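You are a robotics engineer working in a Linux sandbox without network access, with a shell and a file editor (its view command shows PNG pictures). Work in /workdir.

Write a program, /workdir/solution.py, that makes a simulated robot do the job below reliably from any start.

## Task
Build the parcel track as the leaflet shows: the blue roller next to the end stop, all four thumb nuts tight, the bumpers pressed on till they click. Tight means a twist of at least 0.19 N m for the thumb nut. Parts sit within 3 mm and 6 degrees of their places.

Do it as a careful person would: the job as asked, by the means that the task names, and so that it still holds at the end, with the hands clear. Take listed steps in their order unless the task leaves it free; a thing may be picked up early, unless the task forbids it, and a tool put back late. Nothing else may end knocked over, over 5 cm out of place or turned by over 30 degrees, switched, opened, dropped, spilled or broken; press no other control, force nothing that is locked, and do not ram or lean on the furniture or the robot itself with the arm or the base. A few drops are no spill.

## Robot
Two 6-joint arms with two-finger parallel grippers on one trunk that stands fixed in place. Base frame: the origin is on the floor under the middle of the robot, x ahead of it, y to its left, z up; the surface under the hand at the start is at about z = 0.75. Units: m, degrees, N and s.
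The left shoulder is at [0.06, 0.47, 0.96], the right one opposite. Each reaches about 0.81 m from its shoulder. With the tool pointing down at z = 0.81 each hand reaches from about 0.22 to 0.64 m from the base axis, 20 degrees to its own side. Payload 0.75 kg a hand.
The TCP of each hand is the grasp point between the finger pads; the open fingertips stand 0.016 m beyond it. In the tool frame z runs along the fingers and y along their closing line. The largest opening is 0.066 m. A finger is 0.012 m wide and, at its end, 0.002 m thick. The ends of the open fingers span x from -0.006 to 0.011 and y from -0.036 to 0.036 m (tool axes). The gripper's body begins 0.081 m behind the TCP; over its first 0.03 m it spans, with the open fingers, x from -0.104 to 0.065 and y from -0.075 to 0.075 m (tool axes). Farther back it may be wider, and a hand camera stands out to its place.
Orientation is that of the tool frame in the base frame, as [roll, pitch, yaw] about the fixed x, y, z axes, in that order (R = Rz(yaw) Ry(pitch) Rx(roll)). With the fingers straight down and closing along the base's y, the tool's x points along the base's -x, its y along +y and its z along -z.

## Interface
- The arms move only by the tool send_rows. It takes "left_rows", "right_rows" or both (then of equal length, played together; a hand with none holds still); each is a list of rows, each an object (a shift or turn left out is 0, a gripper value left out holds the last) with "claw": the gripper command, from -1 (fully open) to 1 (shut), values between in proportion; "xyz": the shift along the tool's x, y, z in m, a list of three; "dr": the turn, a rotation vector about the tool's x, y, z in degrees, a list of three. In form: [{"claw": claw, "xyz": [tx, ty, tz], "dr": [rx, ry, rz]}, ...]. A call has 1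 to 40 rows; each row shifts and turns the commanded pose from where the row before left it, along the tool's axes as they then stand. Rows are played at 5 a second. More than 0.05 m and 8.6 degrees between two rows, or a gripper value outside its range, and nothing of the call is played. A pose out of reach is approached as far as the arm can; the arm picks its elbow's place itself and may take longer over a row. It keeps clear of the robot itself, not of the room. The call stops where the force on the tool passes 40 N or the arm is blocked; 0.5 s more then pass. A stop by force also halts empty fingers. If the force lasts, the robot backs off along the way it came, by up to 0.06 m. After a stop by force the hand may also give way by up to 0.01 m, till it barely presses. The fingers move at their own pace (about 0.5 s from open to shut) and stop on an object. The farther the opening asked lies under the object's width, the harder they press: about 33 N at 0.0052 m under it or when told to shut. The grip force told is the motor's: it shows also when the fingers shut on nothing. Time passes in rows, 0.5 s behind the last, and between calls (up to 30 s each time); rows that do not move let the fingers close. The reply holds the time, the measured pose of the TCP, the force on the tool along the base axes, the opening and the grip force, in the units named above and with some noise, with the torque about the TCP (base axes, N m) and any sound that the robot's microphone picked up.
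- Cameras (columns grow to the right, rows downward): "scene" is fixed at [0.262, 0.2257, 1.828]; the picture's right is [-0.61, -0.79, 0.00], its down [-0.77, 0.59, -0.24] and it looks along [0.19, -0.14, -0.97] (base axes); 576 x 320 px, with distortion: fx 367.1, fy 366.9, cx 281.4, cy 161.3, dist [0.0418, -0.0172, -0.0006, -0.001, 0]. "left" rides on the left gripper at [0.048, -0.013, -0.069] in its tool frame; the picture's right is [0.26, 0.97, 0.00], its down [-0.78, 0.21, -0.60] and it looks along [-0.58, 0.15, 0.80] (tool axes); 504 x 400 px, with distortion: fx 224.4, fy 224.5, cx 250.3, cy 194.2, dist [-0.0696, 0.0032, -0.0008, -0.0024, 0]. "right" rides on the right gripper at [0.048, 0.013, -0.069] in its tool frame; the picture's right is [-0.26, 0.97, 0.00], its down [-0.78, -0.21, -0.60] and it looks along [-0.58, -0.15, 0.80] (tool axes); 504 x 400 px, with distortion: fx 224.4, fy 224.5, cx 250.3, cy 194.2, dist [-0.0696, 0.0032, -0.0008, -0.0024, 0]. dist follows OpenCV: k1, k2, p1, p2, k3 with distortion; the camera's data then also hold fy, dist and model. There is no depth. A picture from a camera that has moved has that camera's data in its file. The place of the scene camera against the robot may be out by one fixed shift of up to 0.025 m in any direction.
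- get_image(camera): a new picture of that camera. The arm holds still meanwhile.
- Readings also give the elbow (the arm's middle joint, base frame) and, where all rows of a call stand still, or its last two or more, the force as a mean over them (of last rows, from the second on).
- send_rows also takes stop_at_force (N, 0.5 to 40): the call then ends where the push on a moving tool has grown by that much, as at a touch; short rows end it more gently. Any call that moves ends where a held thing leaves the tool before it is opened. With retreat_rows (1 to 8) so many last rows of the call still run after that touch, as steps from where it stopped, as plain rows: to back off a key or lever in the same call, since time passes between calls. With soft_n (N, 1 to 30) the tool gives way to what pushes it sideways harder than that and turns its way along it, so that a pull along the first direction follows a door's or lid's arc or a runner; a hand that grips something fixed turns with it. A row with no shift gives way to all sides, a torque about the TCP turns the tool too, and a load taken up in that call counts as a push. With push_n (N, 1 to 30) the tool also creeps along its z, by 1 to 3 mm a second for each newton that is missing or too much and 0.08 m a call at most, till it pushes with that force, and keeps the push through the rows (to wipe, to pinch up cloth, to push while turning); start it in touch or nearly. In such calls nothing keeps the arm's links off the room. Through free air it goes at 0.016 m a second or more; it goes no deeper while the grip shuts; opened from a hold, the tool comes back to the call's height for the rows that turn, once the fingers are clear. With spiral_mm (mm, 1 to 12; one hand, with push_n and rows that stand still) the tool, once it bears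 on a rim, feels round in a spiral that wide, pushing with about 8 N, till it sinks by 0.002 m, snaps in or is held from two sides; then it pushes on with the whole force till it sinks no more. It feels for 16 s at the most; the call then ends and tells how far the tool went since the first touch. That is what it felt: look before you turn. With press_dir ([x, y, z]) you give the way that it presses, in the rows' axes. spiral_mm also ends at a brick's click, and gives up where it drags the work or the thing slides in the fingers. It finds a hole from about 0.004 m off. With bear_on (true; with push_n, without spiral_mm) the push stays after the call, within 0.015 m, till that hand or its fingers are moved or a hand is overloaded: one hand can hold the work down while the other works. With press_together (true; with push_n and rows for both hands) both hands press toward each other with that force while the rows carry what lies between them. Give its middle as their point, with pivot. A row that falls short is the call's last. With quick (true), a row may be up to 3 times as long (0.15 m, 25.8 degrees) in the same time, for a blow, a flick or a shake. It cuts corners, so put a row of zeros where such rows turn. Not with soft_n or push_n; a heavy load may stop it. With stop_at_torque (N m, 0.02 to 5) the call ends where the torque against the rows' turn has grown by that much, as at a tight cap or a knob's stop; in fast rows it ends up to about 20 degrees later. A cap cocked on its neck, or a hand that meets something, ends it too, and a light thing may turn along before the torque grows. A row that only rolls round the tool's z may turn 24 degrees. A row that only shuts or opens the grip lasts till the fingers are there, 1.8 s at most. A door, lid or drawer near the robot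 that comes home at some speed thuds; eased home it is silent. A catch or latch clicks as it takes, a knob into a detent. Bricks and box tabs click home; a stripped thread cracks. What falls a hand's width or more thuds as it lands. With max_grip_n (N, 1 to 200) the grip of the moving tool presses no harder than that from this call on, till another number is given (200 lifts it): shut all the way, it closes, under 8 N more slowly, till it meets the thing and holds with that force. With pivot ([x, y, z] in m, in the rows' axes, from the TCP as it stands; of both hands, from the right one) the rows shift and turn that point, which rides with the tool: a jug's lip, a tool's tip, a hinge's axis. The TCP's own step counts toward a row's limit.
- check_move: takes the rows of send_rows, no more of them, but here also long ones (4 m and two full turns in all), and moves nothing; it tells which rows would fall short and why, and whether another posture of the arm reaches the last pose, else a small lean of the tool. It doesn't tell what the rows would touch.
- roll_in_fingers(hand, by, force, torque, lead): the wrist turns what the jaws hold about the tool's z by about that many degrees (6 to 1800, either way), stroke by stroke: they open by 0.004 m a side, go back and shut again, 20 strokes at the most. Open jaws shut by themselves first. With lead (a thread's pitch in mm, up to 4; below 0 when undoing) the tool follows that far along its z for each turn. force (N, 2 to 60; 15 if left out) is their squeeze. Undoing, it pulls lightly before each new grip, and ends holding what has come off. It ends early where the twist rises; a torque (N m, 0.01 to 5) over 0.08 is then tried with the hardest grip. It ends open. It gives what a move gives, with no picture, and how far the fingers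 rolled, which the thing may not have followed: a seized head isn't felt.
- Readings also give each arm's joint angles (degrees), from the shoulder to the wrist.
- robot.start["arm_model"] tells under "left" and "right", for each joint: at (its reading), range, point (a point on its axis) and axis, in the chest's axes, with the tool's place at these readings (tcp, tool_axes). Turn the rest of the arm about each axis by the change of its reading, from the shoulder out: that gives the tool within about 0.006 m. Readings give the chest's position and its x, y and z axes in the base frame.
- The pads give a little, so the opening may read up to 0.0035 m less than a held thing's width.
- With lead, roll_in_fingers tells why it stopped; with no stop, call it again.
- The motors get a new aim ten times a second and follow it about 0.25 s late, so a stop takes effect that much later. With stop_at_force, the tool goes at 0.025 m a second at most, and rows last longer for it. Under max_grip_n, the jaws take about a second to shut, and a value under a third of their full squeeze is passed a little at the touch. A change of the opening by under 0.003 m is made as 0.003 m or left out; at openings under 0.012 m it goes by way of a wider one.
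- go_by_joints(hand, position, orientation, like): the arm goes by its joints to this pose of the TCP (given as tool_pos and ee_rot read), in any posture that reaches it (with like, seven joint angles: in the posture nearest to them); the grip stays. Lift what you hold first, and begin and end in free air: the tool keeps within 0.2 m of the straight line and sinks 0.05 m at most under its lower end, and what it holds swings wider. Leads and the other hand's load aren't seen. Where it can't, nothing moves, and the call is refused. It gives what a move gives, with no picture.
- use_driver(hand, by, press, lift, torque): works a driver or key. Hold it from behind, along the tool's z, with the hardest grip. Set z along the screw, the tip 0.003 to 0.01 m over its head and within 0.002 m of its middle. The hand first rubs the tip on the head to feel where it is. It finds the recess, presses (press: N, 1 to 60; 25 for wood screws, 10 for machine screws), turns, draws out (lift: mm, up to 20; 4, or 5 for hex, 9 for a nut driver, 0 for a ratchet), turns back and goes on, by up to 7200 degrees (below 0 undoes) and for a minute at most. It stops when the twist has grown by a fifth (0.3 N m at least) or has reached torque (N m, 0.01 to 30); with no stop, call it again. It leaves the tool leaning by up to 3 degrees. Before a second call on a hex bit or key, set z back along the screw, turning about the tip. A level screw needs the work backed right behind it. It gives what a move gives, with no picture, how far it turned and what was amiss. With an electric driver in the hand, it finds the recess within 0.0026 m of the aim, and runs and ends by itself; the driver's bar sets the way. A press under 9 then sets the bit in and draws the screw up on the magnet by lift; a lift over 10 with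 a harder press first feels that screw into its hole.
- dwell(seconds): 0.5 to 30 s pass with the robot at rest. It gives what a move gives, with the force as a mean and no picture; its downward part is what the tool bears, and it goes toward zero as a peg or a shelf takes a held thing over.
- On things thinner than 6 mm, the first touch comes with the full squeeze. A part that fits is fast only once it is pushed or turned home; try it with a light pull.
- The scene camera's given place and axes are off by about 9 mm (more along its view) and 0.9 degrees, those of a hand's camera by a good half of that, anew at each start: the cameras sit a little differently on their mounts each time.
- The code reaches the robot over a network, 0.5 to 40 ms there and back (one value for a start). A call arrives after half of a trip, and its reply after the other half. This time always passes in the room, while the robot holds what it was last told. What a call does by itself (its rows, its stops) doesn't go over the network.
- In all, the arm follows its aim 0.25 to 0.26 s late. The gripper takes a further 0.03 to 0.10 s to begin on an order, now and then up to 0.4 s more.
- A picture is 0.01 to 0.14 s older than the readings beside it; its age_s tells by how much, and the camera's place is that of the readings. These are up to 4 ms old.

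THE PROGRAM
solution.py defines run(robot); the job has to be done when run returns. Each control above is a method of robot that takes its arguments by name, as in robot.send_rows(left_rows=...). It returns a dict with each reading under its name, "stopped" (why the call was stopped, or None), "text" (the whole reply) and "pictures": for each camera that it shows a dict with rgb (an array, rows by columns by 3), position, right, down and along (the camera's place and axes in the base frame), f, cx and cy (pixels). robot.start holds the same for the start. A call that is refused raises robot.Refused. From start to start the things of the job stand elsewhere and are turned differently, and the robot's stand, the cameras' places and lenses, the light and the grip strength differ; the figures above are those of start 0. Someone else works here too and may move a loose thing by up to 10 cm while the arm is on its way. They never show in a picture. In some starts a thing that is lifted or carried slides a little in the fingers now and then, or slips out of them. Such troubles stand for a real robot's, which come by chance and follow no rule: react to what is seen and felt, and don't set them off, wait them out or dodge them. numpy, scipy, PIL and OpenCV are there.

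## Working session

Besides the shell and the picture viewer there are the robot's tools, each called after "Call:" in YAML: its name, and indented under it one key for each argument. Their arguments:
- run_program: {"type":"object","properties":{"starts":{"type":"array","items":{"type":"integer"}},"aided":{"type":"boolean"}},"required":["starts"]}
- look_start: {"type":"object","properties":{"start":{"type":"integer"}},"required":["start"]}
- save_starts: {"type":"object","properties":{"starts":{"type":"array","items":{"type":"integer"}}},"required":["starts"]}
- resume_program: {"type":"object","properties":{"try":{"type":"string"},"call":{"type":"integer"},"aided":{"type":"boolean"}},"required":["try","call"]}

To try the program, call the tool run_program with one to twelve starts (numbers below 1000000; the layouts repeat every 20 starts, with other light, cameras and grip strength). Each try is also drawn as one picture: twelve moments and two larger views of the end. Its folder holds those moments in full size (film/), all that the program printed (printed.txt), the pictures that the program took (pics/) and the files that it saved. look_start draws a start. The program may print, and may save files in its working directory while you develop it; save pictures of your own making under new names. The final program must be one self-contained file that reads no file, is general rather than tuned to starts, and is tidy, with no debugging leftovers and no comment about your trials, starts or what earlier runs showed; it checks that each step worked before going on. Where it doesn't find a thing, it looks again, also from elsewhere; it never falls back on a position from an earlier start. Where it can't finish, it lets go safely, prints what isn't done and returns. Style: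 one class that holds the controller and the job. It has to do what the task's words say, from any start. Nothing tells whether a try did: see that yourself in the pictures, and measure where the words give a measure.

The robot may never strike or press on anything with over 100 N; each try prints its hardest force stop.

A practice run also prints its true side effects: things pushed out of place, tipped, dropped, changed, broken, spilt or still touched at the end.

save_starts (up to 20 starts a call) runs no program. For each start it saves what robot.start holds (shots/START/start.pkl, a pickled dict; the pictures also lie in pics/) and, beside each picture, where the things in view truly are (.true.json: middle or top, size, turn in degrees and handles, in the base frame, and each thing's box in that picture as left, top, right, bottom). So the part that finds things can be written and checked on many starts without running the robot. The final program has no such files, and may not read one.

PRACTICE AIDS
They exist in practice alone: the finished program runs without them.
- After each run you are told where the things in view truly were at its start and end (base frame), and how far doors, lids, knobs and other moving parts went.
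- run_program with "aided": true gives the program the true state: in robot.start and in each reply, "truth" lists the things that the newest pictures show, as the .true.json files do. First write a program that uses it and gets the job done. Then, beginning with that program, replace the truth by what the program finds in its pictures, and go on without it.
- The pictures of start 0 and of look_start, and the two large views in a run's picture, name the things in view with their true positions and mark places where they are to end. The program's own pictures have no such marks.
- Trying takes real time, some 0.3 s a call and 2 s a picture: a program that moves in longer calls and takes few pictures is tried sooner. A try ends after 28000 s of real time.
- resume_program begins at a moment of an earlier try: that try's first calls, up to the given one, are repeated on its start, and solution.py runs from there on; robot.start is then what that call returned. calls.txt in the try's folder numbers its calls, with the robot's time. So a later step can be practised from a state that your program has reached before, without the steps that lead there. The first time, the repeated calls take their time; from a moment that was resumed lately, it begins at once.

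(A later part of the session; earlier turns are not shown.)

```bash
cd /workdir && cat src/f_job.py src/x_dev.py e4.py
```

```text
    # ------------------------------------------------------------ finding things

    def find_fingers(self, hand):
        """Find out how the hand camera sits against the fingers."""
        for attempt, opening in enumerate((0.066, 0.04, 0.066, 0.05, 0.066, 0.04)):
            if attempt in (2, 4):
                self.jump(hand, self.solve(hand, self.home(hand) @ pose(rotation=turn(EY, -12 * attempt))))
            self.jaws(hand, opening)
            view = self.picture(hand)
            backdrop = [([box((-9, 9), (-9, 9), (0.3, 0.4), "table", edges=False)], self.where(hand))]
            tips = [finger(side, self.opening[hand])[0] for side in (1, -1)]
            share = self.measure(view, hand, 0.75, solids=tips, others=backdrop)
            if share and attempt % 2:
                return self.jaws(hand, 0.066)
        raise RuntimeError(f"the {hand} camera does not show its fingers")

    def gaze(self, hand, target, distance, heading, pitch):
        """The tool pose from which the hand camera looks at a point past the fingertips."""
        R = turn(EZ, heading) @ turn(EY, -pitch) @ DOWN
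        return pose(target - R @ (self.mount[hand][:3, 3] + distance * unit((-0.3, 0, 1))), R)

    def scan(self, view, solids, height, region, yaws, cell=0.002):
        camera = self.where(view["name"])
        return search(view, camera, solids, height, region, yaws, view["robot"], cell)

    def find_frame(self):
        solids = frame_solids()
        self.add("frame", None, pose((0.55, 0, RAIL_TOP)), np.zeros((6, 6)), solids=solids)
        frame = self.bodies["frame"]
        for eye in ("scene", "left", "right", "scene"):
            if eye in HANDS:
                self.jump(eye, self.solve(eye, pose((0.33, 0.15 * SIDE[eye], 1.03), DOWN)))
            view = self.picture(eye)
            if eye in HANDS:
                self.jump(eye, self.solve(eye, self.home(eye)))
                continue
            for _, T in self.scan(view, solids, RAIL_TOP, ((0.35, 0.75), (-0.25, 0.25)), range(-15, 16, 3), 0.004)[:3]:
                frame["pose"] = T
                self.cov[frame["span"], frame["span"]] = spread((15, 15, 0.2), (0.05, 0.05, 1.5))
                if self.measure(view, "frame", 0.4):
                    return view
        raise RuntimeError("the frame is nowhere to be seen")

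    def spot(self, view, kinds=tuple(KINDS)):
        """Enter the parts of these kinds that show in a picture and that are not known yet."""
        F = self.where("frame")
        region = ((F[0, 3] - 0.29, F[0, 3] + 0.11), (F[1, 3] - 0.45, F[1, 3] + 0.44))
        for kind in sorted(kinds, key=["stop", "guide", "blue", "steel", "bumper", "nut"].index):
            shape = KINDS[kind]
            if len(self.parts(kind)) == shape["count"]:
                continue
            yaws = [0] if shape["spins"] is EZ else range(0, 180, 5 if kind == "guide" else 10)
            for score, T in self.scan(view, shape["solids"], MAT_TOP + shape["size"][2] / 2, region, yaws, 0.0025):
                spine = carry(T, np.outer(np.linspace(-0.4, 0.4, 9), EX) * shape["size"][0])
                sizes = [(0.168, 0.4, 0)] + [KINDS[self.bodies[name]["kind"]]["size"] for name in self.parts()]
                taken = any((np.abs(carry(inverse(level(U, "frame")), spine)[:, :2])
                             < np.array(size[:2]) / 2 + 0.008).all(1).any()
                            for (_, U), size in zip(self.things(), sizes))
                if score > (0.7 if shape["spins"] is EZ else 0.48) and not taken and len(self.parts(kind)) < shape["count"]:
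                    self.enter(kind, T)
                    if kind != "steel" or view["name"] != "scene camera":
                        self.measure(view, self.entered)

    def enter(self, kind, T):
        name = next((name for name, body in self.bodies.items() if body.get("kind") == kind and body["lost"]),
                    f"{kind} {len(self.parts(kind)) + 1}")
        if name not in self.bodies:
            self.add(name, None, T, np.zeros((6, 6)), kind=kind, solids=KINDS[kind]["solids"])
        self.bodies[name].update(lost=False, seat=None)
        self.put(name, None, T, (7, 7, 0.3), (0.3, 0.3, 4))
        self.entered = name

    def learn_arm(self, hand):
        """Look at the frame from several sides, which tells the arm's errors."""
        F, side, seen = self.where("frame"), SIDE[hand], 0
        for x, y, distance, heading, pitch in ((-0.03, 0.03, 0.3, -15, 10), (-0.04, 0.08, 0.2, -55, 5),
                                               (-0.02, 0.1, 0.18, 10, 35), (-0.04, 0.02, 0.17, -45, 40),
                                               (-0.06, 0.13, 0.16, -95, 25)):
            T = self.gaze(hand, carry(F, (x, side * y, 0)), distance, side * heading, pitch)
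            while self.effort(hand, T) > 3 and T[0, 3] > 0.2:
                T = pose((-0.015, 0.008 * side, 0)) @ T
            if self.solve(hand, T) is not None:
                self.travel(hand, T)
                view = self.picture(hand)
                seen += bool(self.measure(view, "frame", 0.45))
        if seen < 2:
            raise RuntimeError(f"the {hand} camera cannot make out the frame")

    def prepare(self):
        for hand in HANDS:
            self.jump(hand, self.solve(hand, self.home(hand)))
        for hand in HANDS:
            self.find_fingers(hand)
        view = self.find_frame()
        for hand in HANDS[::-1]:
            self.learn_arm(hand)
            self.park(hand)
        self.spot(self.picture("scene"))

    # ------------------------------------------------------------ picking and placing

    def grasps(self, kind, passing=False, roll=0):
        """Grasps to choose from, the easiest first; for passing a part on, only such as leave room on it."""
        offsets = dict(stop=(0, 0.025, 0.05), guide=(0, 0.025, 0.045, 0.065), nut=(0,), bumper=(0,)).get(
            kind, (0, 0.012, 0.024, 0.036))
        rises = (0, 0.003) if KINDS[kind]["spins"] is EX else (0,)
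        leans = range(0, 56, 5) if KINDS[kind]["spins"] is EZ else range(0, 51, 10)
        options = [((lean / 35) ** 2 + (offset / 0.03) ** 2 + rise / 0.003, raised(grasp(kind, lean, -offset, r), rise))
                   for lean in leans for offset in offsets for rise in rises for r in {roll, -roll}
                   if not passing or (lean >= 20 and offset >= 0.02)]
        return sorted(options, key=lambda option: option[0])

    def room(self, kind, G=np.eye(4)):
        """The opening with which the fingers come to a part and leave it."""
        return self.width(kind, G) + (0.008 if KINDS[kind]["spins"] is EX else 0.011)

    @staticmethod
    def width(kind, G):
        """How wide a part is between the fingers of a grasp."""
        size = KINDS[kind]["size"]
        return size[1] if KINDS[kind]["spins"] is not None else size[1] * abs(G[1, 1]) + size[2] * abs(G[2, 1])

    def stance(self, hand, kind, T, G, relief):
        """The least awkward way for a hand with grasp G to have a part at T: its effort, and the part's pose."""
        options = []
        for S in variants(kind):
            cost = self.effort(hand, T @ S @ G) + (np.arccos(np.clip(S[2, 2], -1, 1)) / 0.4) ** 2
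            if np.isfinite(cost) and self.solve(hand, T @ S @ raised(G, 0.035)) is not None:
                options.append((cost, T @ S))
        best = (np.inf, None)
        for cost, U in sorted(options, key=lambda option: option[0]):
            if cost < best[0]:
                cost += self.effort(hand, U @ G, relief, self.room(kind, G)) - self.effort(hand, U @ G)
                best = min(best, (cost, U), key=lambda option: option[0])
        return best

    def plan(self, hand, name, places, **which):
        """The best grasp for having a part at all of these places: its effort, itself, and the part's first pose."""
        kind, relief, best = self.bodies[name]["kind"], self.relief([name]), (np.inf, None, None)
        for cost, G in self.grasps(kind, **which):
            for T in places[::-1]:
                if cost < best[0]:
                    more, U = self.stance(hand, kind, T, G, relief)
                    cost += more
            if cost < best[0]:
                best = (cost, G, U)
        return best

    def lying(self, name):
        return level(self.where(name), self.bodies[name]["kind"])

    def holds(self, hand, name):
        width = self.width(self.bodies[name]["kind"], inverse(self.where(name)) @ self.where(hand))
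        return width - 0.0045 < self.opening[hand] < width + 0.003

    def grip(self, hand, name, G, back):
        """From a look at a part, close in on it along back and take it with grasp G."""
        opening = self.room(self.bodies[name]["kind"], G)
        self.glide(hand, self.where(name) @ pose(0.022 * back) @ G, claw=1 - opening / 0.033)
        self.settle(hand, self.where(name) @ pose(0.022 * back) @ G, 0.001)
        self.glide(hand, self.where(name) @ G, 0.005)
        self.settle(hand, self.where(name) @ G, 0.0008, tries=2)
        self.jaws(hand, 0)
        if not self.holds(hand, name):
            self.jaws(hand, opening)
            self.glide(hand, self.where(name) @ pose(0.035 * back) @ G)
            raise RuntimeError(f"the grip on {name} failed")

    def pick(self, hand, name, G, U):
        """Pick up a part that lies at U."""
        body = self.bodies[name]
        body["pose"] = inverse(self.where(body["parent"])) @ U
        for _ in range(3):
            self.travel(hand, self.where(name) @ raised(G, 0.035), claw=-1)
            if not self.look(hand, name):
                raise RuntimeError(f"{name} is not where it was")
            if self.miss(hand, self.where(name) @ raised(G, 0.035)) < 0.012:
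                break
        self.grip(hand, name, G, EZ)
        self.attach(hand, name)
        self.glide(hand, raised(self.where(hand), 0.03))

    def hand_over(self, giver, taker, name, G):
        """Pass a long part from hand to hand, low over the mat; G is the taker's grasp."""
        body, relief = self.bodies[name], self.relief()
        kind, grip = body["kind"], inverse(body["pose"])
        ends = np.sign(G[0, 3]) * np.sign(grip[0, 3])
        facing = turn(EZ, 180 * (ends > 0))
        cloud = np.vstack([self.fingers_skin(0.066), self.fingers_skin(self.room(kind, G)), self.palm_skin])
        options = []
        for spin in range(-80, 81, 10) if KINDS[kind]["spins"] is EX else [0]:
            S = pose(rotation=facing @ turn(EX, spin))
            clearance = min(gap(self.gripper(giver), carry(body["pose"] @ S @ G @ pose((0, 0, -back)), cloud))
                            for back in (0, 0.02, 0.04))
            for roll, height, x in itertools.product(range(-50, 51, 10), (0.05, 0.07, 0.09), (-0.17, -0.13)):
                R = turn(EZ, 90 * SIDE[giver] * np.sign(grip[0, 3])) @ turn(EX, roll)
                H = pose((self.where("frame")[0, 3] + x, 0, MAT_TOP + height), R)
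                if clearance > 0.008:
                    cost = 15 * height + max(0, 0.025 - clearance) / 0.005
                    for hand, T in ((giver, H @ grip), (taker, H @ S @ G)):
                        cost += self.effort(hand, T, relief, 0.05) + 3 * T[2, 1] ** 2
                    options.append((cost, H, S))
        cost, H, S = min(options, key=lambda option: option[0], default=(np.inf, None, None))
        if not np.isfinite(cost):
            raise RuntimeError(f"the hands cannot meet to pass {name} on")
        self.travel(giver, H @ grip)
        self.look(giver, name)
        body["pose"] = body["pose"] @ S
        hover = self.where(name) @ G @ pose((0, 0, -0.04))
        self.travel(taker, pose((0, 0.07 * SIDE[taker], 0)) @ hover, claw=-1)
        self.glide(taker, hover, 0.015)
        if not self.look(taker, name):
            self.glide(taker, pose((0, 0.07 * SIDE[taker], 0)) @ hover, 0.015)
            raise RuntimeError(f"{name} does not show in the other hand")
        self.grip(taker, name, G, -G[:3, 2])
        self.jaws(giver, self.opening[giver] + 0.018)
        self.held[giver] = None
        self.attach(taker, name)
        self.glide(giver, self.where(giver) @ pose((0, 0, -0.035)))
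        self.glide(giver, pose((0, 0.07 * SIDE[giver], 0.01)) @ self.where(giver), 0.02)
        self.park(giver)

    def fetch(self, name, goal, hands=HANDS):
        """Get a part into a hand that can bring it to the goal, and tell which that is."""
        kind, here = self.bodies[name]["kind"], self.lying(name)
        direct = {hand: self.plan(hand, name, [here, goal]) for hand in hands}
        hand = min(hands, key=lambda h: direct[h][0])
        ways = [(direct[hand][0], hand, None)]
        if direct[hand][0] > 4 and KINDS[kind]["spins"] is not EZ:
            for giver, taker in (HANDS, HANDS[::-1]):
                first = self.plan(giver, name, [here], passing=True)
                for roll in (0, 43) if kind == "guide" and first[1] is not None else (0,):
                    second = self.plan(taker, name, [goal], passing=True, roll=roll)
                    ways.append((first[0] / 2 + second[0] + 1 + roll / 15, taker, (giver, first, second)))
        cost, hand, passing = min(ways, key=lambda way: way[0])
        if not np.isfinite(cost):
            raise RuntimeError(f"neither hand can bring {name} to its place")
        picker, first = passing[:2] if passing else (hand, direct[hand])
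        self.park(other(picker))
        self.pick(picker, name, *first[1:])
        if passing:
            self.hand_over(picker, hand, name, passing[2][1])
        return hand

    def attach(self, hand, name):
        """The fingers have shut on a part, which centres it and squares it to them."""
        tool = self.where(hand)
        local = inverse(tool) @ self.where(name)
        axis = EZ if KINDS[self.bodies[name]["kind"]]["spins"] is EZ else EX
        along = local[:3, :3] @ axis
        square = Rotation.align_vectors([along * (1, 0, 1)], [along])[0].as_matrix()
        local = pose(local[:3, 3] * (1, 0, 1), square @ local[:3, :3])
        self.put(name, hand, tool @ local, (1.2, 0.4, 1.2), (0.8, 2, 0.8), tool[:3, :3])
        self.held[hand] = name

    def release(self, hand, name, T, mm=(1.5, 1.5, 0.4), degrees=(0.5, 0.5, 1)):
        """Let go of a part that is to come to rest at T, and draw back."""
        kind, G = self.bodies[name]["kind"], inverse(self.bodies[name]["pose"])
        up = unit(np.cross(self.where(name)[:3, 0], self.where(hand)[:3, 1])) if KINDS[kind]["spins"] is not EZ else EZ
        self.relax(hand)
        self.jaws(hand, self.room(kind, G))
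        self.held[hand] = None
        self.put(name, "frame", T, mm, degrees)
        self.glide(hand, pose(0.035 * up * np.sign(up[2])) @ self.where(hand), 0.006)

    def line_up(self, hand, name, seat, entry, tolerance):
        """Bring a held part just over its seat on the frame; returns the tool's pose for a height over the seat."""
        body = self.bodies[name]
        kind = body["kind"]
        U = self.stance(hand, kind, self.where("frame") @ seat, inverse(body["pose"]), self.relief())[1]
        if U is None:
            raise RuntimeError(f"the {hand} hand cannot bring {name} to its place")
        turned = inverse(self.where("frame")) @ U

        def over(height):
            return self.where("frame") @ raised(turned, height) @ inverse(body["pose"])

        self.travel(hand, over(entry + 0.016))
        for _ in range(4):
            if not self.holds(hand, name):
                raise RuntimeError(f"{name} has slipped out")
            self.look(hand, name)
            if self.miss(hand, over(entry + 0.004)) < tolerance:
                break
            self.settle(hand, over(entry + 0.004), 0.6 * tolerance)
        return over

    def height_over(self, name, seat):
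        return (inverse(self.where("frame")) @ self.where(name))[2, 3] - seat[2, 3]

    def insert(self, hand, name, seat, entry, tolerance=0.0012):
        for _ in range(3):
            over = self.line_up(hand, name, seat, entry, tolerance)
            self.glide(hand, over(-0.001), 0.003, free=False)
            if self.height_over(name, seat) > 0.0015:
                self.press(hand, over(0), 3)
            if self.height_over(name, seat) < 0.0035:
                self.release(hand, name, self.where("frame") @ seat)
                return self.look(hand, name)
            self.glide(hand, over(entry + 0.016))
        raise RuntimeError(f"{name} does not go into its place")

import pickle,time
np.set_printoptions(precision=4,suppress=True,linewidth=170)
NAMES={'steel roller':'steel','brake roller':'blue','side guide':'guide','thumb nut':'nut','entry bumper':'bumper','end stop':'stop'}
STD='clock,tool_pos,ee_rot,contact_force,torque,opening,gripper_force,joint angles,elbow,chest position,chest axes,truth,mean force,right joints allow a turn about the tool\'s z of,left joints allow a turn about the tool\'s z of,'.split(',')
def mmdeg(d): return '[%s|%s]'%(' '.join('%.1f'%(x*1e3) for x in d[:3]),' '.join('%.1f'%np.degrees(x) for x in d[3:]))
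class Dev(ParcelTrack):
    def __init__(s,robot):
        s.n=0;s.truth=[];s.moves=[];s.sends=[];s.logf=open('log.txt','w');s.calls=0
        class R:
            start=robot.start
            def __getattr__(_,k):
                def f(**kw):
                    r=getattr(robot,k)(**kw);s.calls+=1;s.truth=r.get('truth',s.truth)
                    if k=='get_image': s.raw=r['pictures'][kw['camera']]
                    else:
                        ex=[l for l in r['text'].split('\n') if l.split(':')[0].replace('left_','').replace('right_','') not in STD]
                        if ex or r['stopped']: s.log('  TEXT',k,ex,r['stopped'])
                    return r
                return f
        super().__init__(R())
    def log(s,*a): print('%d %.0f'%(s.calls,s.last['clock']),*a,file=s.logf,flush=True)
    def picture(s,eye):
        v=super().picture(eye);s.n+=1;v['n']=s.n
        im=(255*(v['rgb']/np.percentile(v['rgb'],99)).clip(0,1)**.7).astype(np.uint8)[:,:,::-1]
        v['im']=cv2.resize(im,None,fx=2,fy=2,interpolation=cv2.INTER_CUBIC);s.flush(v)
        pickle.dump(dict(raw=s.raw,eye=eye,truth=s.truth,state={k:getattr(s,k) for k in('q','opening','held','mount','aim')},cov=s.cov.astype(np.float32),bodies={k:{a:b for a,b in d.items() if a!='solids'} for k,d in s.bodies.items()}),open('v%03d.pkl'%s.n,'wb'))
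        return v
    def flush(s,v): cv2.imwrite('v%03d.jpg'%v['n'],v['im'] if v['name'][0]=='s' else v['im'][::-1,::-1])
    def err(s,name):
        k=s.bodies[name].get('kind');p=s.where(name)[:3,3]
        c=[np.array(t['centre']) for t in s.truth if NAMES.get(t['name'])==k]
        return np.round((p-min(c,key=lambda c:np.linalg.norm(c-p)))*1e3,1) if c else ''
    def tru(s,name):
        k=s.bodies[name].get('kind');p=s.where(name)[:3,3];c=[t for t in s.truth if NAMES.get(t['name'])==k]
        return {a:b for a,b in min(c,key=lambda t:np.linalg.norm(np.array(t['centre'])-p)).items() if a not in('box','name','size')} if c else None
    def measure(s,v,name,*a,**k):
        t=time.process_time();r=super().measure(v,name,*a,**k);f=v['fit']
        s.log('  v%03d'%v['n'],v['name'][0],name,'ok' if r else 'NO','%.2f'%f['share'],f['count'],mmdeg(f['twist']),'far %.1f'%f.get('far',0),'SHIFTED' if f['shifted'] else '',s.err(name) if 'kind' in s.bodies[name] else '','%.1fs'%(time.process_time()-t))
        for p,g in zip(f.get('pixels',[]),f.get('good',[])): cv2.circle(v['im'],tuple(np.round(((p+.5)*2-.5)*16).astype(int)),18,((0,255,0) if name=='frame' else (255,255,0)) if g else (0,0,255),-1,cv2.LINE_AA,4)
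        s.flush(v);return r
    def drive(s,hand,path,free=True,claw=None):
        q0=s.q[hand];way=s.lead(hand,path)[1];super().drive(hand,path,free,claw)
        s.moves.append((hand,q0,path[-1],s.aim[hand],s.q[hand],way,len(path),free,s.held[hand],s.last[hand+'_contact_force']))
        s.log('    drive',hand[0],len(path),mmdeg(difference(s.where(hand),s.tool_at(hand,path[-1]))),np.round(np.degrees(s.q[hand]-path[-1]),2),way.astype(int),'F',s.last[hand+'_contact_force'])
    def send(s,hand,aims,claws=None,**k):
        q0=s.q[hand];a0=s.aim[hand];super().send(hand,aims,claws,**k)
        s.sends.append(dict(hand=hand,q0=q0,a0=a0,aims=aims,q=s.q[hand],F=s.last[hand+'_contact_force'],T=s.last[hand+'_torque'],t=s.last['clock'],call=s.calls,held=s.held[hand],op=s.opening[hand]))
    def dump(s):
        pickle.dump(s.sends,open('sends.pkl','wb'))
        pickle.dump(s.moves,open('moves.pkl','wb'))
        for h in HANDS: s.log(h,'offset',np.round(np.degrees(s.bodies[h]['offset']),2),'base',mmdeg(difference(s.where(h+' base'),shoulder(h))),'mount',mmdeg(difference(s.bodies[h+' camera']['pose'],s.mount[h])))
        if 'frame' in s.bodies: s.log('frame',mmdeg(difference(s.where('frame'),np.eye(4))))
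def traced(n):
    def f(s,*a,**k):
        s.log('>',n,*[x for x in a if isinstance(x,(str,float,int))]);r=getattr(ParcelTrack,n)(s,*a,**k)
        if n=='plan' and r[1] is not None: s.log('  plan %.1f'%r[0],'grasp',np.round(r[1][:3,3]*1e3),'tool z',np.round((r[2]@r[1])[:3,2],2),'q',np.round(np.degrees(s.solve(a[0],r[2]@r[1]))))
        if n in('jaws','press','relax'): s.log('    op',s.opening[a[0]],s.last[a[0]+'_gripper_force'],'F',s.last[a[0]+'_contact_force'],s.last[a[0]+'_torque'],'at',np.round(s.where(a[0])[:3,3],4))
        if n=='height_over': s.log('    height %.1f'%(r*1e3))
        return r
    setattr(Dev,n,f)
for n in 'fetch grip find_fingers find_frame learn_arm spot plan pick insert line_up release jaws press relax park height_over travel hand_over fit_roller fit_stop fit_guide fit_nut fit_bumper screw refind set_down'.split():
    if hasattr(ParcelTrack,n): traced(n)
def run(robot):
    s=Dev(robot)
    try: experiment(s)
    except Exception:
        import traceback;print(traceback.format_exc().splitlines()[-1]);s.log(traceback.format_exc())
    s.dump()
def experiment(s):
    s.prepare();s.dump()
    for n in s.parts(): s.log(n,np.round(s.where(n)[:3,3],3),s.err(n))
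    F=s.where('frame')
    rs=sorted(s.parts('steel'),key=lambda n:s.where(n)[0,3])
    seat=lambda i:pose((0,SLOT_Y[i],-0.008))
    def do(n,se,entry,up=0):
        h=s.fetch(n,F@raised(se,up));s.insert(h,n,raised(se,up),entry-up);s.log('TRUTH',s.tru(n))
    do(rs[0],seat(2),.012);do(rs[1],seat(5),.012);do(rs[-1],seat(1),.012)
    do(s.parts('stop')[0],pose((0,STOP_Y,FLOOR+0.031)),.037)
    gs=sorted(s.parts('guide'),key=lambda n:-s.where(n)[0,3])
    do(gs[0],pose((RAIL_X,0,.007),turn(EZ,90)),STUD_TOP,.014)
    do(gs[1],pose((-RAIL_X,0,.007),turn(EZ,90)),STUD_TOP,.004)
    for h in HANDS: s.park(h)
    s.picture('scene')
```

```bash
cd /workdir && cat src/c_vision.py; cat mk.sh lg.sh ed.py dev3.py t27.py mont.py; ls runs
```

```text
# ---------------------------------------------------------------- shapes

def polyhedron(corners, paint, edges=True, step=0.003):
    """A convex solid: its planes, and points with directions along its edges."""
    corners = np.asarray(corners, float)
    planes = np.unique(np.round(ConvexHull(corners).equations, 7) + 0.0, axis=0)
    on = np.abs(corners @ planes[:, :3].T + planes[:, 3]) < 1e-6
    points, tangents = [np.zeros((0, 3))], [np.zeros((0, 3))]
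    for i, j in itertools.combinations(range(len(corners)), 2):
        if edges and (on[i] & on[j]).sum() >= 2:
            span = corners[j] - corners[i]
            n = max(1, round(np.linalg.norm(span) / step))
            points.append(corners[i] + np.outer((np.arange(n) + 0.5) / n, span))
            tangents.append(np.tile(unit(span), (n, 1)))
    return dict(planes=planes, tube=None, paint=paint, points=np.vstack(points), tangents=np.vstack(tangents),
                hull=corners)


def box(xs, ys, zs, paint, **options):
    return polyhedron(list(itertools.product(xs, ys, zs)), paint, **options)


def cylinder(a, b, radius, paint, rims=(0, 1), sides=True, step=0.003):
    """A round solid from a to b. Its side outline depends on the view and is made in outline()."""
    a, b = np.asarray(a, float), np.asarray(b, float)
    axis = unit(b - a)
    u = unit(np.cross(axis, EX if abs(axis[0]) < 0.9 else EY))
    angles = np.linspace(0, 2 * np.pi, max(14, round(2 * np.pi * radius / step)), endpoint=False)
    ring = np.outer(np.cos(angles), u) + np.outer(np.sin(angles), np.cross(axis, u))
    n = max(2, round(np.linalg.norm(b - a) / step)) if sides else 0
    return dict(planes=np.array([np.r_[-axis, axis @ a], np.r_[axis, -axis @ b]]), tube=(a, axis, radius),
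                paint=paint, spine=a + np.outer((np.arange(n) + 0.5) / max(n, 1), b - a),
                points=np.vstack([np.zeros((0, 3))] + [(a, b)[k] + radius * ring for k in rims]),
                tangents=np.vstack([np.zeros((0, 3))] + [np.cross(axis, ring) for _ in rims]),
                hull=np.vstack([a + 1.03 * radius * ring, b + 1.03 * radius * ring]))


def skin(solids, step):
    """Points all over the surfaces of some solids."""
    points = []
    for s in solids:
        for a, b, c in s["hull"][ConvexHull(s["hull"]).simplices]:
            n = int(max(np.linalg.norm(b - a), np.linalg.norm(c - a)) / step) + 2
            u, v = (w.reshape(-1, 1) for w in np.meshgrid(*[np.linspace(0, 1, n)] * 2))
            points.append(a + u * (b - a + v * (c - b)))
    points = np.vstack(points)
    points = points[np.unique(np.round(points / step), axis=0, return_index=True)[1]]
    return np.vstack([points] + [s["hull"] for s in solids])


def gap(solids, points):
    """Roughly the least distance from any of the points to some flat-faced solids."""
    return min((points @ s["planes"][:, :3].T + s["planes"][:, 3]).max(1).min() for s in solids)


def outline(solids, eye):
    """Points and directions of all edges that may show from eye (in the solids' own frame)."""
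    points, tangents = [s["points"] for s in solids], [s["tangents"] for s in solids]
    for s in solids:
        if s["tube"] is not None and len(s["spine"]):
            a, axis, radius = s["tube"]
            out = eye - a - axis * ((eye - a) @ axis)
            cosine = min(1.0, radius / np.linalg.norm(out))
            for side in (-1, 1):
                offset = cosine * unit(out) + side * np.sqrt(1 - cosine ** 2) * np.cross(axis, unit(out))
                points.append(s["spine"] + radius * offset)
                tangents.append(np.tile(axis, (len(s["spine"]), 1)))
    return np.vstack(points), np.vstack(tangents)


def cast(things, eye, rays):
    """Distance, expected colour and shininess of what each ray meets first among things = [(solids, pose)]."""
    depth, shiny = np.full(len(rays), np.inf), np.zeros(len(rays), bool)
    colour = np.full((len(rays), 3), np.nan)
    for solids, T in things:
        o, v = carry(inverse(T), eye), rays @ T[:3, :3]
        for s in solids:
            slope, gap = v @ s["planes"][:, :3].T, s["planes"][:, :3] @ o + s["planes"][:, 3]
            t = -gap / np.where(np.abs(slope) < 1e-12, 1e-12, slope)
            entries = np.where(slope <= -1e-12, t, -np.inf)
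            near, far = entries.max(1), np.where(slope > -1e-12, t, np.inf).min(1)
            side = np.zeros(len(rays), bool)
            if s["tube"] is not None:
                a, axis, radius = s["tube"]
                w, f = o - a - axis * ((o - a) @ axis), v - np.outer(v @ axis, axis)
                A, B = (f * f).sum(1) + 1e-12, f @ w
                root = B * B - A * (w @ w - radius ** 2)
                first = (-B - np.sqrt(np.abs(root))) / A
                side = first > near
                near = np.maximum(near, first)
                far = np.where(root > 0, np.minimum(far, (-B + np.sqrt(np.abs(root))) / A), -np.inf)
            hit = np.flatnonzero((near < far) & (near > 0) & (near < depth))
            if not len(hit):
                continue
            normal = s["planes"][entries[hit].argmax(1), :3]
            if s["tube"] is not None:
                normal = np.where(side[hit, None], (w + f[hit] * near[hit, None]) / radius, normal)
            top, flank = np.array(PAINT[s["paint"]], float)
            depth[hit], shiny[hit] = near[hit], s["paint"] == "chrome"
            colour[hit] = flank + np.maximum(normal @ T[2, :3], 0)[:, None] ** 2 * (top - flank)
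            if s["paint"] == "chrome":
                colour[hit] += 230 * ((normal * f[hit]).sum(1) / np.sqrt(A[hit]))[:, None] ** 12
    return depth, colour, shiny


# ---------------------------------------------------------------- pictures

def make_view(picture):
    """A picture with its lens, its given pose and its brightness-normalised colour gradients."""
    u, _, v = np.linalg.svd(np.array([picture["right"], picture["down"], picture["along"]], float).T)
    rgb = np.asarray(picture["rgb"], np.float32)
    light = cv2.GaussianBlur(rgb.mean(2), (0, 0), 3.0)[..., None] + 0.12 * rgb.mean()
    fine, coarse = ([cv2.Sobel(cv2.GaussianBlur(rgb, (0, 0), blur), cv2.CV_32F, *d, ksize=3, scale=gain / 8) / light
                     for d in ((1, 0), (0, 1))] for blur, gain in ((0.8, 1), (3.0, 1.5)))
    return dict(rgb=rgb, fine=fine, coarse=coarse, given=pose(picture["position"], u @ v),
                focal=np.array([picture["f"], picture.get("fy", picture["f"])], float),
                centre=np.array([picture["cx"], picture["cy"]], float),
                dist=np.array(picture.get("dist", [0] * 5), float))


def project(view, Q):
    """Pixels of points given in the camera's frame; points far outside the view land far outside the picture."""
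    k1, k2, p1, p2, k3 = view["dist"].tolist()
    z = np.maximum(Q[..., 2], 1e-4)
    x, y = Q[..., 0] / z, Q[..., 1] / z
    r2 = np.minimum(x * x + y * y, 2.6)
    k = 1 + r2 * (k1 + r2 * (k2 + r2 * k3))
    bent = np.stack([x * k + 2 * p1 * x * y + p2 * (r2 + 2 * x * x),
                     y * k + p1 * (r2 + 2 * y * y) + 2 * p2 * x * y], -1)
    return bent * view["focal"] + view["centre"]


def sight(view, pixels):
    """Unit rays in the camera's frame through the given pixels."""
    pixels = np.asarray(pixels, float)
    Q = np.concatenate([(pixels - view["centre"]) / view["focal"], np.ones(pixels.shape[:-1] + (1,))], -1)
    for _ in range(12):
        Q[..., :2] += (pixels - project(view, Q)) / view["focal"]
    return Q / np.linalg.norm(Q, axis=-1, keepdims=True)


def sample(image, pixels):
    pixels = np.clip(pixels, -9, 2000).astype(np.float32)
    return cv2.remap(image, pixels[..., 0], pixels[..., 1], cv2.INTER_LINEAR)


def within(view, pixels, margin=3):
    size = np.array(view["rgb"].shape[1::-1])
    return ((pixels > margin) & (pixels < size - 1 - margin)).all(-1)


def expected_edges(view, camera, targets, others, limit=700):
    """Edge points of the targets that should show, with their normals in the picture and their colour steps."""
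    eye, to_camera = camera[:3, 3], inverse(camera)
    found = [(outline(solids, carry(inverse(T), eye)), T) for solids, T in targets]
    P = np.vstack([carry(T, o[0]) for o, T in found])
    along = np.vstack([o[1] @ T[:3, :3].T for o, T in found])
    uv = project(view, carry(to_camera, P))
    tangent = project(view, carry(to_camera, P + 1e-4 * along)) - uv
    length = np.linalg.norm(tangent, axis=1)
    distance = np.linalg.norm(P - eye, axis=1)
    keep = within(view, uv) & (length * distance > 0.2e-4 * view["focal"][0])
    if "blind" in view:
        keep &= sample(view["blind"], uv[None])[0] == 0 if len(uv) else keep
    P, uv, distance = P[keep], uv[keep], distance[keep]
    normal = tangent[keep] @ [[0, 1], [-1, 0]] / length[keep, None]
    keep = cast(targets + others, eye, (P - eye) / distance[:, None])[0] > distance - 0.0008
    P, uv, normal = P[keep], uv[keep], normal[keep]
    rays = sight(view, np.vstack([uv + 1.2 * normal, uv - 1.2 * normal])) @ camera[:3, :3].T
    _, colour, shiny = cast(targets + others, eye, rays)
    (ahead, behind), either = np.split(colour, 2), np.logical_xor(*np.split(shiny, 2))
    step = (ahead - behind) / (0.5 * (ahead + behind).mean(1, keepdims=True) + 12)
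    either &= ~(np.linalg.norm(step, axis=1) > 1.0)
    step[either] = 0.3
    size = np.nan_to_num(np.linalg.norm(step, axis=1))
    keep = np.flatnonzero((size > 0.3) & ~np.logical_and(*np.split(shiny, 2)))
    cells = np.c_[np.round(uv[keep] / 2.5), np.round(normal[keep] * 1.4)]
    keep = keep[np.sort(np.unique(cells, axis=0, return_index=True)[1])]
    keep = keep[np.linspace(0, len(keep) - 1, min(limit, len(keep))).astype(int)]
    return dict(P=P[keep], normal=normal[keep], step=step[keep] / size[keep, None], either=either[keep])


def response(view, edges, pixels, scale="fine"):
    """How strongly each edge's colour step shows at pixels (edges by candidates by 2)."""
    du, dv = (np.einsum("nkc,nc->nk", sample(g, pixels), edges["step"]) for g in view[scale])
    value = du * edges["normal"][:, :1] + dv * edges["normal"][:, 1:]
    value = np.where(edges["either"][:, None], 0.8 * np.abs(value), value)
    skew = np.abs(dv * edges["normal"][:, :1] - du * edges["normal"][:, 1:])
    if "blind" in view:
        value = value * (sample(view["blind"], pixels) == 0)
    return value, skew


def pixel_jacobian(view, camera, P, centre):
    to_camera = inverse(camera)
    uv = project(view, carry(to_camera, P))
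    moves = [np.tile(e, (len(P), 1)) for e in np.eye(3)] + [np.cross(e, P - centre) for e in np.eye(3)]
    return uv, np.stack([(project(view, carry(to_camera, P + 1e-5 * m)) - uv) / 1e-5 for m in moves], -1)


def align(view, camera, targets, others, centre, prior, tries=1500):
    """Move the targets as one body about centre till their edges lie on those of the picture.

    Returns the twist, the information that the picture gives on it, the share of the expected edges
    that were found, and their number."""
    rng = np.random.default_rng(0)
    values, vectors = np.linalg.eigh(prior)
    root = vectors * np.sqrt(np.maximum(values, 0))
    nothing = dict(twist=np.zeros(6), information=np.zeros((6, 6)), share=0.0, count=0)

    def linear(edges, z):
        twist = root @ z
        return pixel_jacobian(view, camera, carry(motion(twist, centre), edges["P"]), centre + twist[:3])

    def edges_at(z):
        """The edges to expect; those that alone pin down some direction count for more."""
        M = motion(root @ z, centre)
        edges = expected_edges(view, camera, [(s, M @ T) for s, T in targets], others)
        edges["P"] = carry(inverse(M), edges["P"])
        J = np.einsum("nd,ndk->nk", edges["normal"], linear(edges, z)[1]) @ root
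        leverage = (J @ np.linalg.inv(J.T @ J + 0.25 * len(J) * np.eye(6) + 1e-9 * np.eye(6)) * J).sum(1)
        edges["worth"] = 0.4 + 0.6 * np.minimum(leverage * len(J) / (leverage.sum() + 1e-9), 4)
        return edges

    def refine(edges, z, windows):
        for window in windows:
            uv, J = linear(edges, z)
            J = np.einsum("nd,ndk->nk", edges["normal"], J) @ root
            offsets = np.arange(-window - 1, window + 1.01, 0.5)
            value, skew = response(view, edges, uv[:, None] + offsets[None, :, None] * edges["normal"][:, None])
            before, middle, after = value[:, :-2], value[:, 1:-1], value[:, 2:]
            peak = (middle >= before) & (middle > after) & (middle > 0.025 + 1.2 * skew[:, 1:-1])
            merit = peak * np.sqrt(np.clip(middle, 0, 0.3)) * np.exp(-0.5 * (offsets[1:-1] / (0.7 * window)) ** 2)
            rows, k = np.arange(len(uv)), merit.argmax(1)
            a, b, c = before[rows, k], middle[rows, k], after[rows, k]
            miss = offsets[k + 1] + 0.25 * np.clip((a - c) / np.minimum(a - 2 * b + c, -1e-9), -1, 1)
            trust = (merit[rows, k] > 0) * np.clip(b / 0.1, 0, 1)
            dz = np.zeros(6)
            for _ in range(4):
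                left = miss - J @ dz
                weight = trust / (1 + (left / (0.25 * window)) ** 2) ** 2
                H = (J.T * weight) @ J / (0.4 * window) ** 2
                dz = np.linalg.solve(H + np.eye(6), (J.T * weight) @ miss / (0.4 * window) ** 2 - z)
            z = z + dz
        return z, weight, (trust > 0) & (np.abs(miss - J @ dz) < 1.0)

    edges = edges_at(np.zeros(6))
    if len(edges["P"]) < 8:
        return nothing
    few = {k: v[::1 + len(v) // 260] for k, v in edges.items()}
    J = linear(few, np.zeros(6))[1] @ root
    wander = np.sqrt((J ** 2).sum((1, 2)).mean())
    guesses = [np.zeros(6)]
    if wander > 1.5:
        Q = carry(inverse(camera), few["P"]).astype(np.float32)
        moves = (np.array([lever(arm)[:3] for arm in few["P"] - centre]) @ root).astype(np.float32)
        moves = np.einsum("dc,ndk->nkc", camera[:3, :3].astype(np.float32), moves)
        pool = np.vstack([np.zeros(6), 1.3 * rng.standard_normal((tries, 6))])
        for reach, narrowing in ((1, 0.35), (0.35, 0.18), (0.18, 0.08), (0.08, 0.04), (0, None)):
            if narrowing and reach * wander < 1:
                continue
            value, skew = response(view, few, project(view, Q[:, None] + pool.astype(np.float32) @ moves),
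                                   "coarse" if reach * wander > 4 else "fine")
            score = few["worth"] @ np.clip(value - 0.7 * skew, -0.02, 0.1) / 0.1 - (pool ** 2).sum(1)
            best = pool[np.argsort(-score)[:40]]
            if narrowing:
                pool = np.vstack([best, np.repeat(best, tries // 40, 0)
                                  + narrowing * rng.standard_normal((tries // 40 * 40, 6))])
        for z in best:
            if len(guesses) < 6 and all(np.sqrt(((J @ (z - g)) ** 2).sum(1).mean()) > 2 for g in guesses):
                guesses.append(z)
    fits = [refine(few, z, (5, 4, 3, 2.5, 2)) for z in guesses]
    z = max(fits, key=lambda f: f[1] @ few["worth"] - 0.5 * f[0] @ f[0])[0]
    for windows in ((3, 2.5, 2), (2, 2, 2)):
        edges = edges_at(z)
        if len(edges["P"]) < 8:
            return nothing
        z, weight, good = refine(edges, z, windows)
    uv, J = linear(edges, z)
    J = np.einsum("nd,ndk->nk", edges["normal"], J)
    information = (J.T * weight) @ J / (0.4 ** 2 * (1 + weight.sum() / 25))
    return dict(twist=root @ z, information=information, share=float(np.average(good, weights=edges["worth"])),
                count=int(good.sum()), pixels=uv, good=good, far=float(np.linalg.norm(z)))


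def tone(colours):
    """Colours as logarithmic brightness and two weightier hue differences."""
    r, g, b = np.moveaxis(np.log(np.asarray(colours, np.float32) + 8), -1, 0)
    return np.stack([(r + g + b) / 3, 1.6 * (r - g), 1.2 * (g - b)], -1).astype(np.float32)


def search(view, camera, solids, height, region, yaws, hidden=None, cell=0.002):
    """Look for a thing that lies on the mat, by comparing the picture's ground plan with rendered templates.

    region is ((x from, x to), (y from, y to)). Returns the grid's points with the best score and yaw at each."""
    radius = max(np.linalg.norm(s["hull"], axis=1).max() for s in solids) + 0.012
    xs, ys = (np.arange(a - radius, b + radius, cell) for a, b in region)
    grid = np.stack(np.meshgrid(xs, ys, [height], indexing="ij"), -1)[:, :, 0]
    pixels = project(view, carry(inverse(camera), grid))
    seen = within(view, pixels)
    if hidden is not None:
        seen &= sample(hidden, pixels) == 0

    def contrast(colours):
        ground = cv2.medianBlur(np.clip(colours, 0, 255).astype(np.uint8), 2 * round(0.05 / cell) + 1)
        return tone(colours) - tone(ground)

    plan = contrast(sample(view["rgb"], pixels)) * seen[..., None]
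    power = (plan ** 2).sum(-1)
    middle = np.r_[np.mean(region, axis=1), height]
    steps = np.arange(-round(radius / cell), round(radius / cell) + 1) * cell
    patch = np.stack(np.meshgrid(steps, steps, [0], indexing="ij"), -1)[:, :, 0]
    rays = (patch + middle - camera[:3, 3]).reshape(-1, 3)
    rays /= np.linalg.norm(rays, axis=1, keepdims=True)
    blur = max(0.6, 0.7 * np.linalg.norm(middle - camera[:3, 3]) / view["focal"][0] / cell)
    best, angle = np.zeros(seen.shape), np.zeros(seen.shape)

    def slide(image, kernel):
        return cv2.filter2D(image, -1, np.ascontiguousarray(kernel, np.float32), borderType=cv2.BORDER_CONSTANT)

    for yaw in yaws:
        colour = cast([(solids, pose(middle, turn(EZ, yaw)))], camera[:3, 3], rays)[1].reshape(patch.shape)
        body = ~np.isnan(colour[..., 0])
        colour[~body] = PAINT["mat"][0]
        template = cv2.GaussianBlur(colour, (0, 0), blur)
        template = contrast(template) if body.sum() * cell ** 2 > 0.02 else tone(template) - tone(PAINT["mat"][0])
        window = cv2.dilate(body.astype(np.float32), disc(round(0.007 / cell)))
        match = sum(slide(np.ascontiguousarray(plan[..., c]), template[..., c] * window) for c in range(3))
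        score = 2 * match / (slide(power, window) + ((template ** 2).sum(-1) * window).sum())
        angle[score > best] = yaw
        best = np.maximum(best, score)
    inside = np.all([(grid[..., k] >= a) & (grid[..., k] <= b) for k, (a, b) in enumerate(region)], axis=0)
    peaks = inside & (best > 0.25) & (best >= cv2.dilate(best, disc(3)))
    order = np.argsort(-best[peaks])[:60]
    return [(score, pose(point, turn(EZ, yaw)))
            for score, point, yaw in zip(best[peaks][order], grid[peaks][order], angle[peaks][order])]


def disc(radius):
    return cv2.getStructuringElement(cv2.MORPH_ELLIPSE, (2 * radius + 1, 2 * radius + 1))


#!/bin/bash
cd /workdir; cat src/a_geom.py src/c_vision.py src/b_arm.py src/d_parts.py src/e_core.py src/f_job.py src/x_dev.py $1 > solution.py; python3 -c "import ast;ast.parse(open('solution.py').read())"
#!/bin/bash
# lg.sh run from to : compact log between call numbers
awk -v a=$2 -v b=$3 '$1+0>=a && $1+0<=b' runs/$1/log.txt | grep -vE "> (plan|travel|height_over|jaws|relax|park)" | sed -E 's/ \[[-0-9. ]+\] \[[-01 ]+\] F/ F/; s/ +/ /g; s/ [0-9.]+s$//' | cut -c1-${4:-150}
def sub(f,a,b):
    f='/workdir/'+f;s=open(f).read();assert s.count(a)==1,(f,a,s.count(a));open(f,'w').write(s.replace(a,b))
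def repl(f,start,end,new):
    f='/workdir/'+f;s=open(f).read();assert s.count(start)==1,(start,s.count(start));i=s.index(start);j=s.index(end,i+1) if end else len(s);open(f,'w').write(s[:i]+new+s[j:])
# rebuild the controller state of a dumped picture, offline
import pickle,json,glob,sys,time,os
src=''.join(open(f'/workdir/src/{f}.py').read() for f in ('a_geom','c_vision','b_arm','d_parts','e_core','f_job'))
for f in sorted(glob.glob('/workdir/src/g_*.py')): src+=open(f).read()
exec(src)
from dev2 import tile,bright,NAMES
np.set_printoptions(precision=4,suppress=True,linewidth=170)
def mmdeg(d): return '[%s|%s]'%(' '.join('%.1f'%(x*1e3) for x in d[:3]),' '.join('%.1f'%np.degrees(x) for x in d[3:]))
def load(f):
    d=pickle.load(open(f,'rb'));s=ParcelTrack.__new__(ParcelTrack)
    s.__dict__.update(d['state']);s.cov=d['cov'].astype(float);s.bodies=d['bodies'];s.bench=bench_solids();s.truth=d['truth']
    s.finger_skin, s.palm_skin = skin(finger(1, 0), 0.0035), skin(palm(), 0.008)
    for k,b in s.bodies.items():
        if k=='frame': b['solids']=frame_solids()
        elif 'kind' in b: b['solids']=KINDS[b['kind']]['solids']
    class R:
        def get_image(_,camera): return dict(pictures={camera:d['raw']})
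    s.robot=R();v=s.picture(d['eye']);return s,v
def overlay(v,fit,im=None,sc=2):
    if im is None: im=bright(v,sc)
    for p,g in zip(fit.get('pixels',[]),fit.get('good',[])): cv2.circle(im,tuple(np.round(((p+.5)*sc-.5)*16).astype(int)),16,(255,255,0) if g else (0,0,255),-1,cv2.LINE_AA,4)
    return im
def plot(x,ys,title='',W=380,H=230,vl=(),yr=None,cols=((0,0,255),(0,150,0),(255,0,0),(0,0,0),(200,0,200),(0,160,200))):
    im=np.full((H,W,3),255,np.uint8);ys=np.atleast_2d(ys);lo,hi=yr or (np.nanmin(ys),np.nanmax(ys));x=np.asarray(x)
    X=lambda a:(np.asarray(a)-x.min())/np.ptp(x)*(W-1);Y=lambda a:H-5-(a-lo)/(hi-lo+1e-12)*(H-25)
    for a in vl: cv2.line(im,(int(X(a)),0),(int(X(a)),H),(190,190,190))
    for y,c in zip(ys,cols): cv2.polylines(im,[np.round(np.c_[X(x),Y(y)]*16).astype(np.int32)],False,c,1,cv2.LINE_AA,4)
    cv2.putText(im,'%s  y %.3g..%.3g'%(title,lo,hi),(3,13),0,.42,(0,0,0));cv2.rectangle(im,(0,0),(W-1,H-1),(0,0,0));return im
from dev3 import *
S=pickle.load(open(sys.argv[1]+'/sends.pkl','rb'))
q00=S[0]['q0']
for d in S:
    a=d['aims'][-1];J=chain(d['q'])[1];tau=J.T@np.r_[d['F'],d['T']]
    print('%2d'%d['call'],'dw' if 'dwell' in d else '  ','q',' '.join('%5.2f'%x for x in np.degrees(d['q']-q00)),'| q-a',' '.join('%5.2f'%x for x in np.degrees(d['q']-a)),'| tau',' '.join('%5.2f'%x for x in tau))
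print(np.degrees(friction_band(q00)),chain(np.radians([25,15,115,10,45,-20]))[0][:3,3])
import sys,cv2,numpy as np
# usage: mont.py out scale cols [rot] files...
out=sys.argv[1];sc=float(sys.argv[2]);cols=int(sys.argv[3]);fs=sys.argv[4:]
rot=False;g=1
while fs[0] in('rot','gam'):
    if fs[0]=='rot':rot=True
    else:g=0.6
    fs=fs[1:]
ims=[]
for f in fs:
    i=cv2.imread(f)
    if rot:i=i[::-1,::-1].copy()
    i=(255*(i/255.)**g).astype(np.uint8)
    i=cv2.resize(i,None,fx=sc,fy=sc,interpolation=cv2.INTER_CUBIC if sc>1 else cv2.INTER_AREA)
    cv2.putText(i,f.split('/')[-1][:-4],(4,14),0,0.5,(0,255,255),1)
    ims.append(i)
H=max(i.shape[0] for i in ims);W=max(i.shape[1] for i in ims)
ims=[cv2.copyMakeBorder(i,0,H-i.shape[0],0,W-i.shape[1],0) for i in ims]
while len(ims)%cols: ims.append(np.zeros_like(ims[0]))
cv2.imwrite(out,np.vstack([np.hstack(ims[i:i+cols]) for i in range(0,len(ims),cols)]))
002_start1
003_start16
004_start10
005_start11
005_start13
006_start11
006_start7
007_start11
007_start7
008_start11
008_start7
009_start11
010_start11
011_start11
012_start11
```

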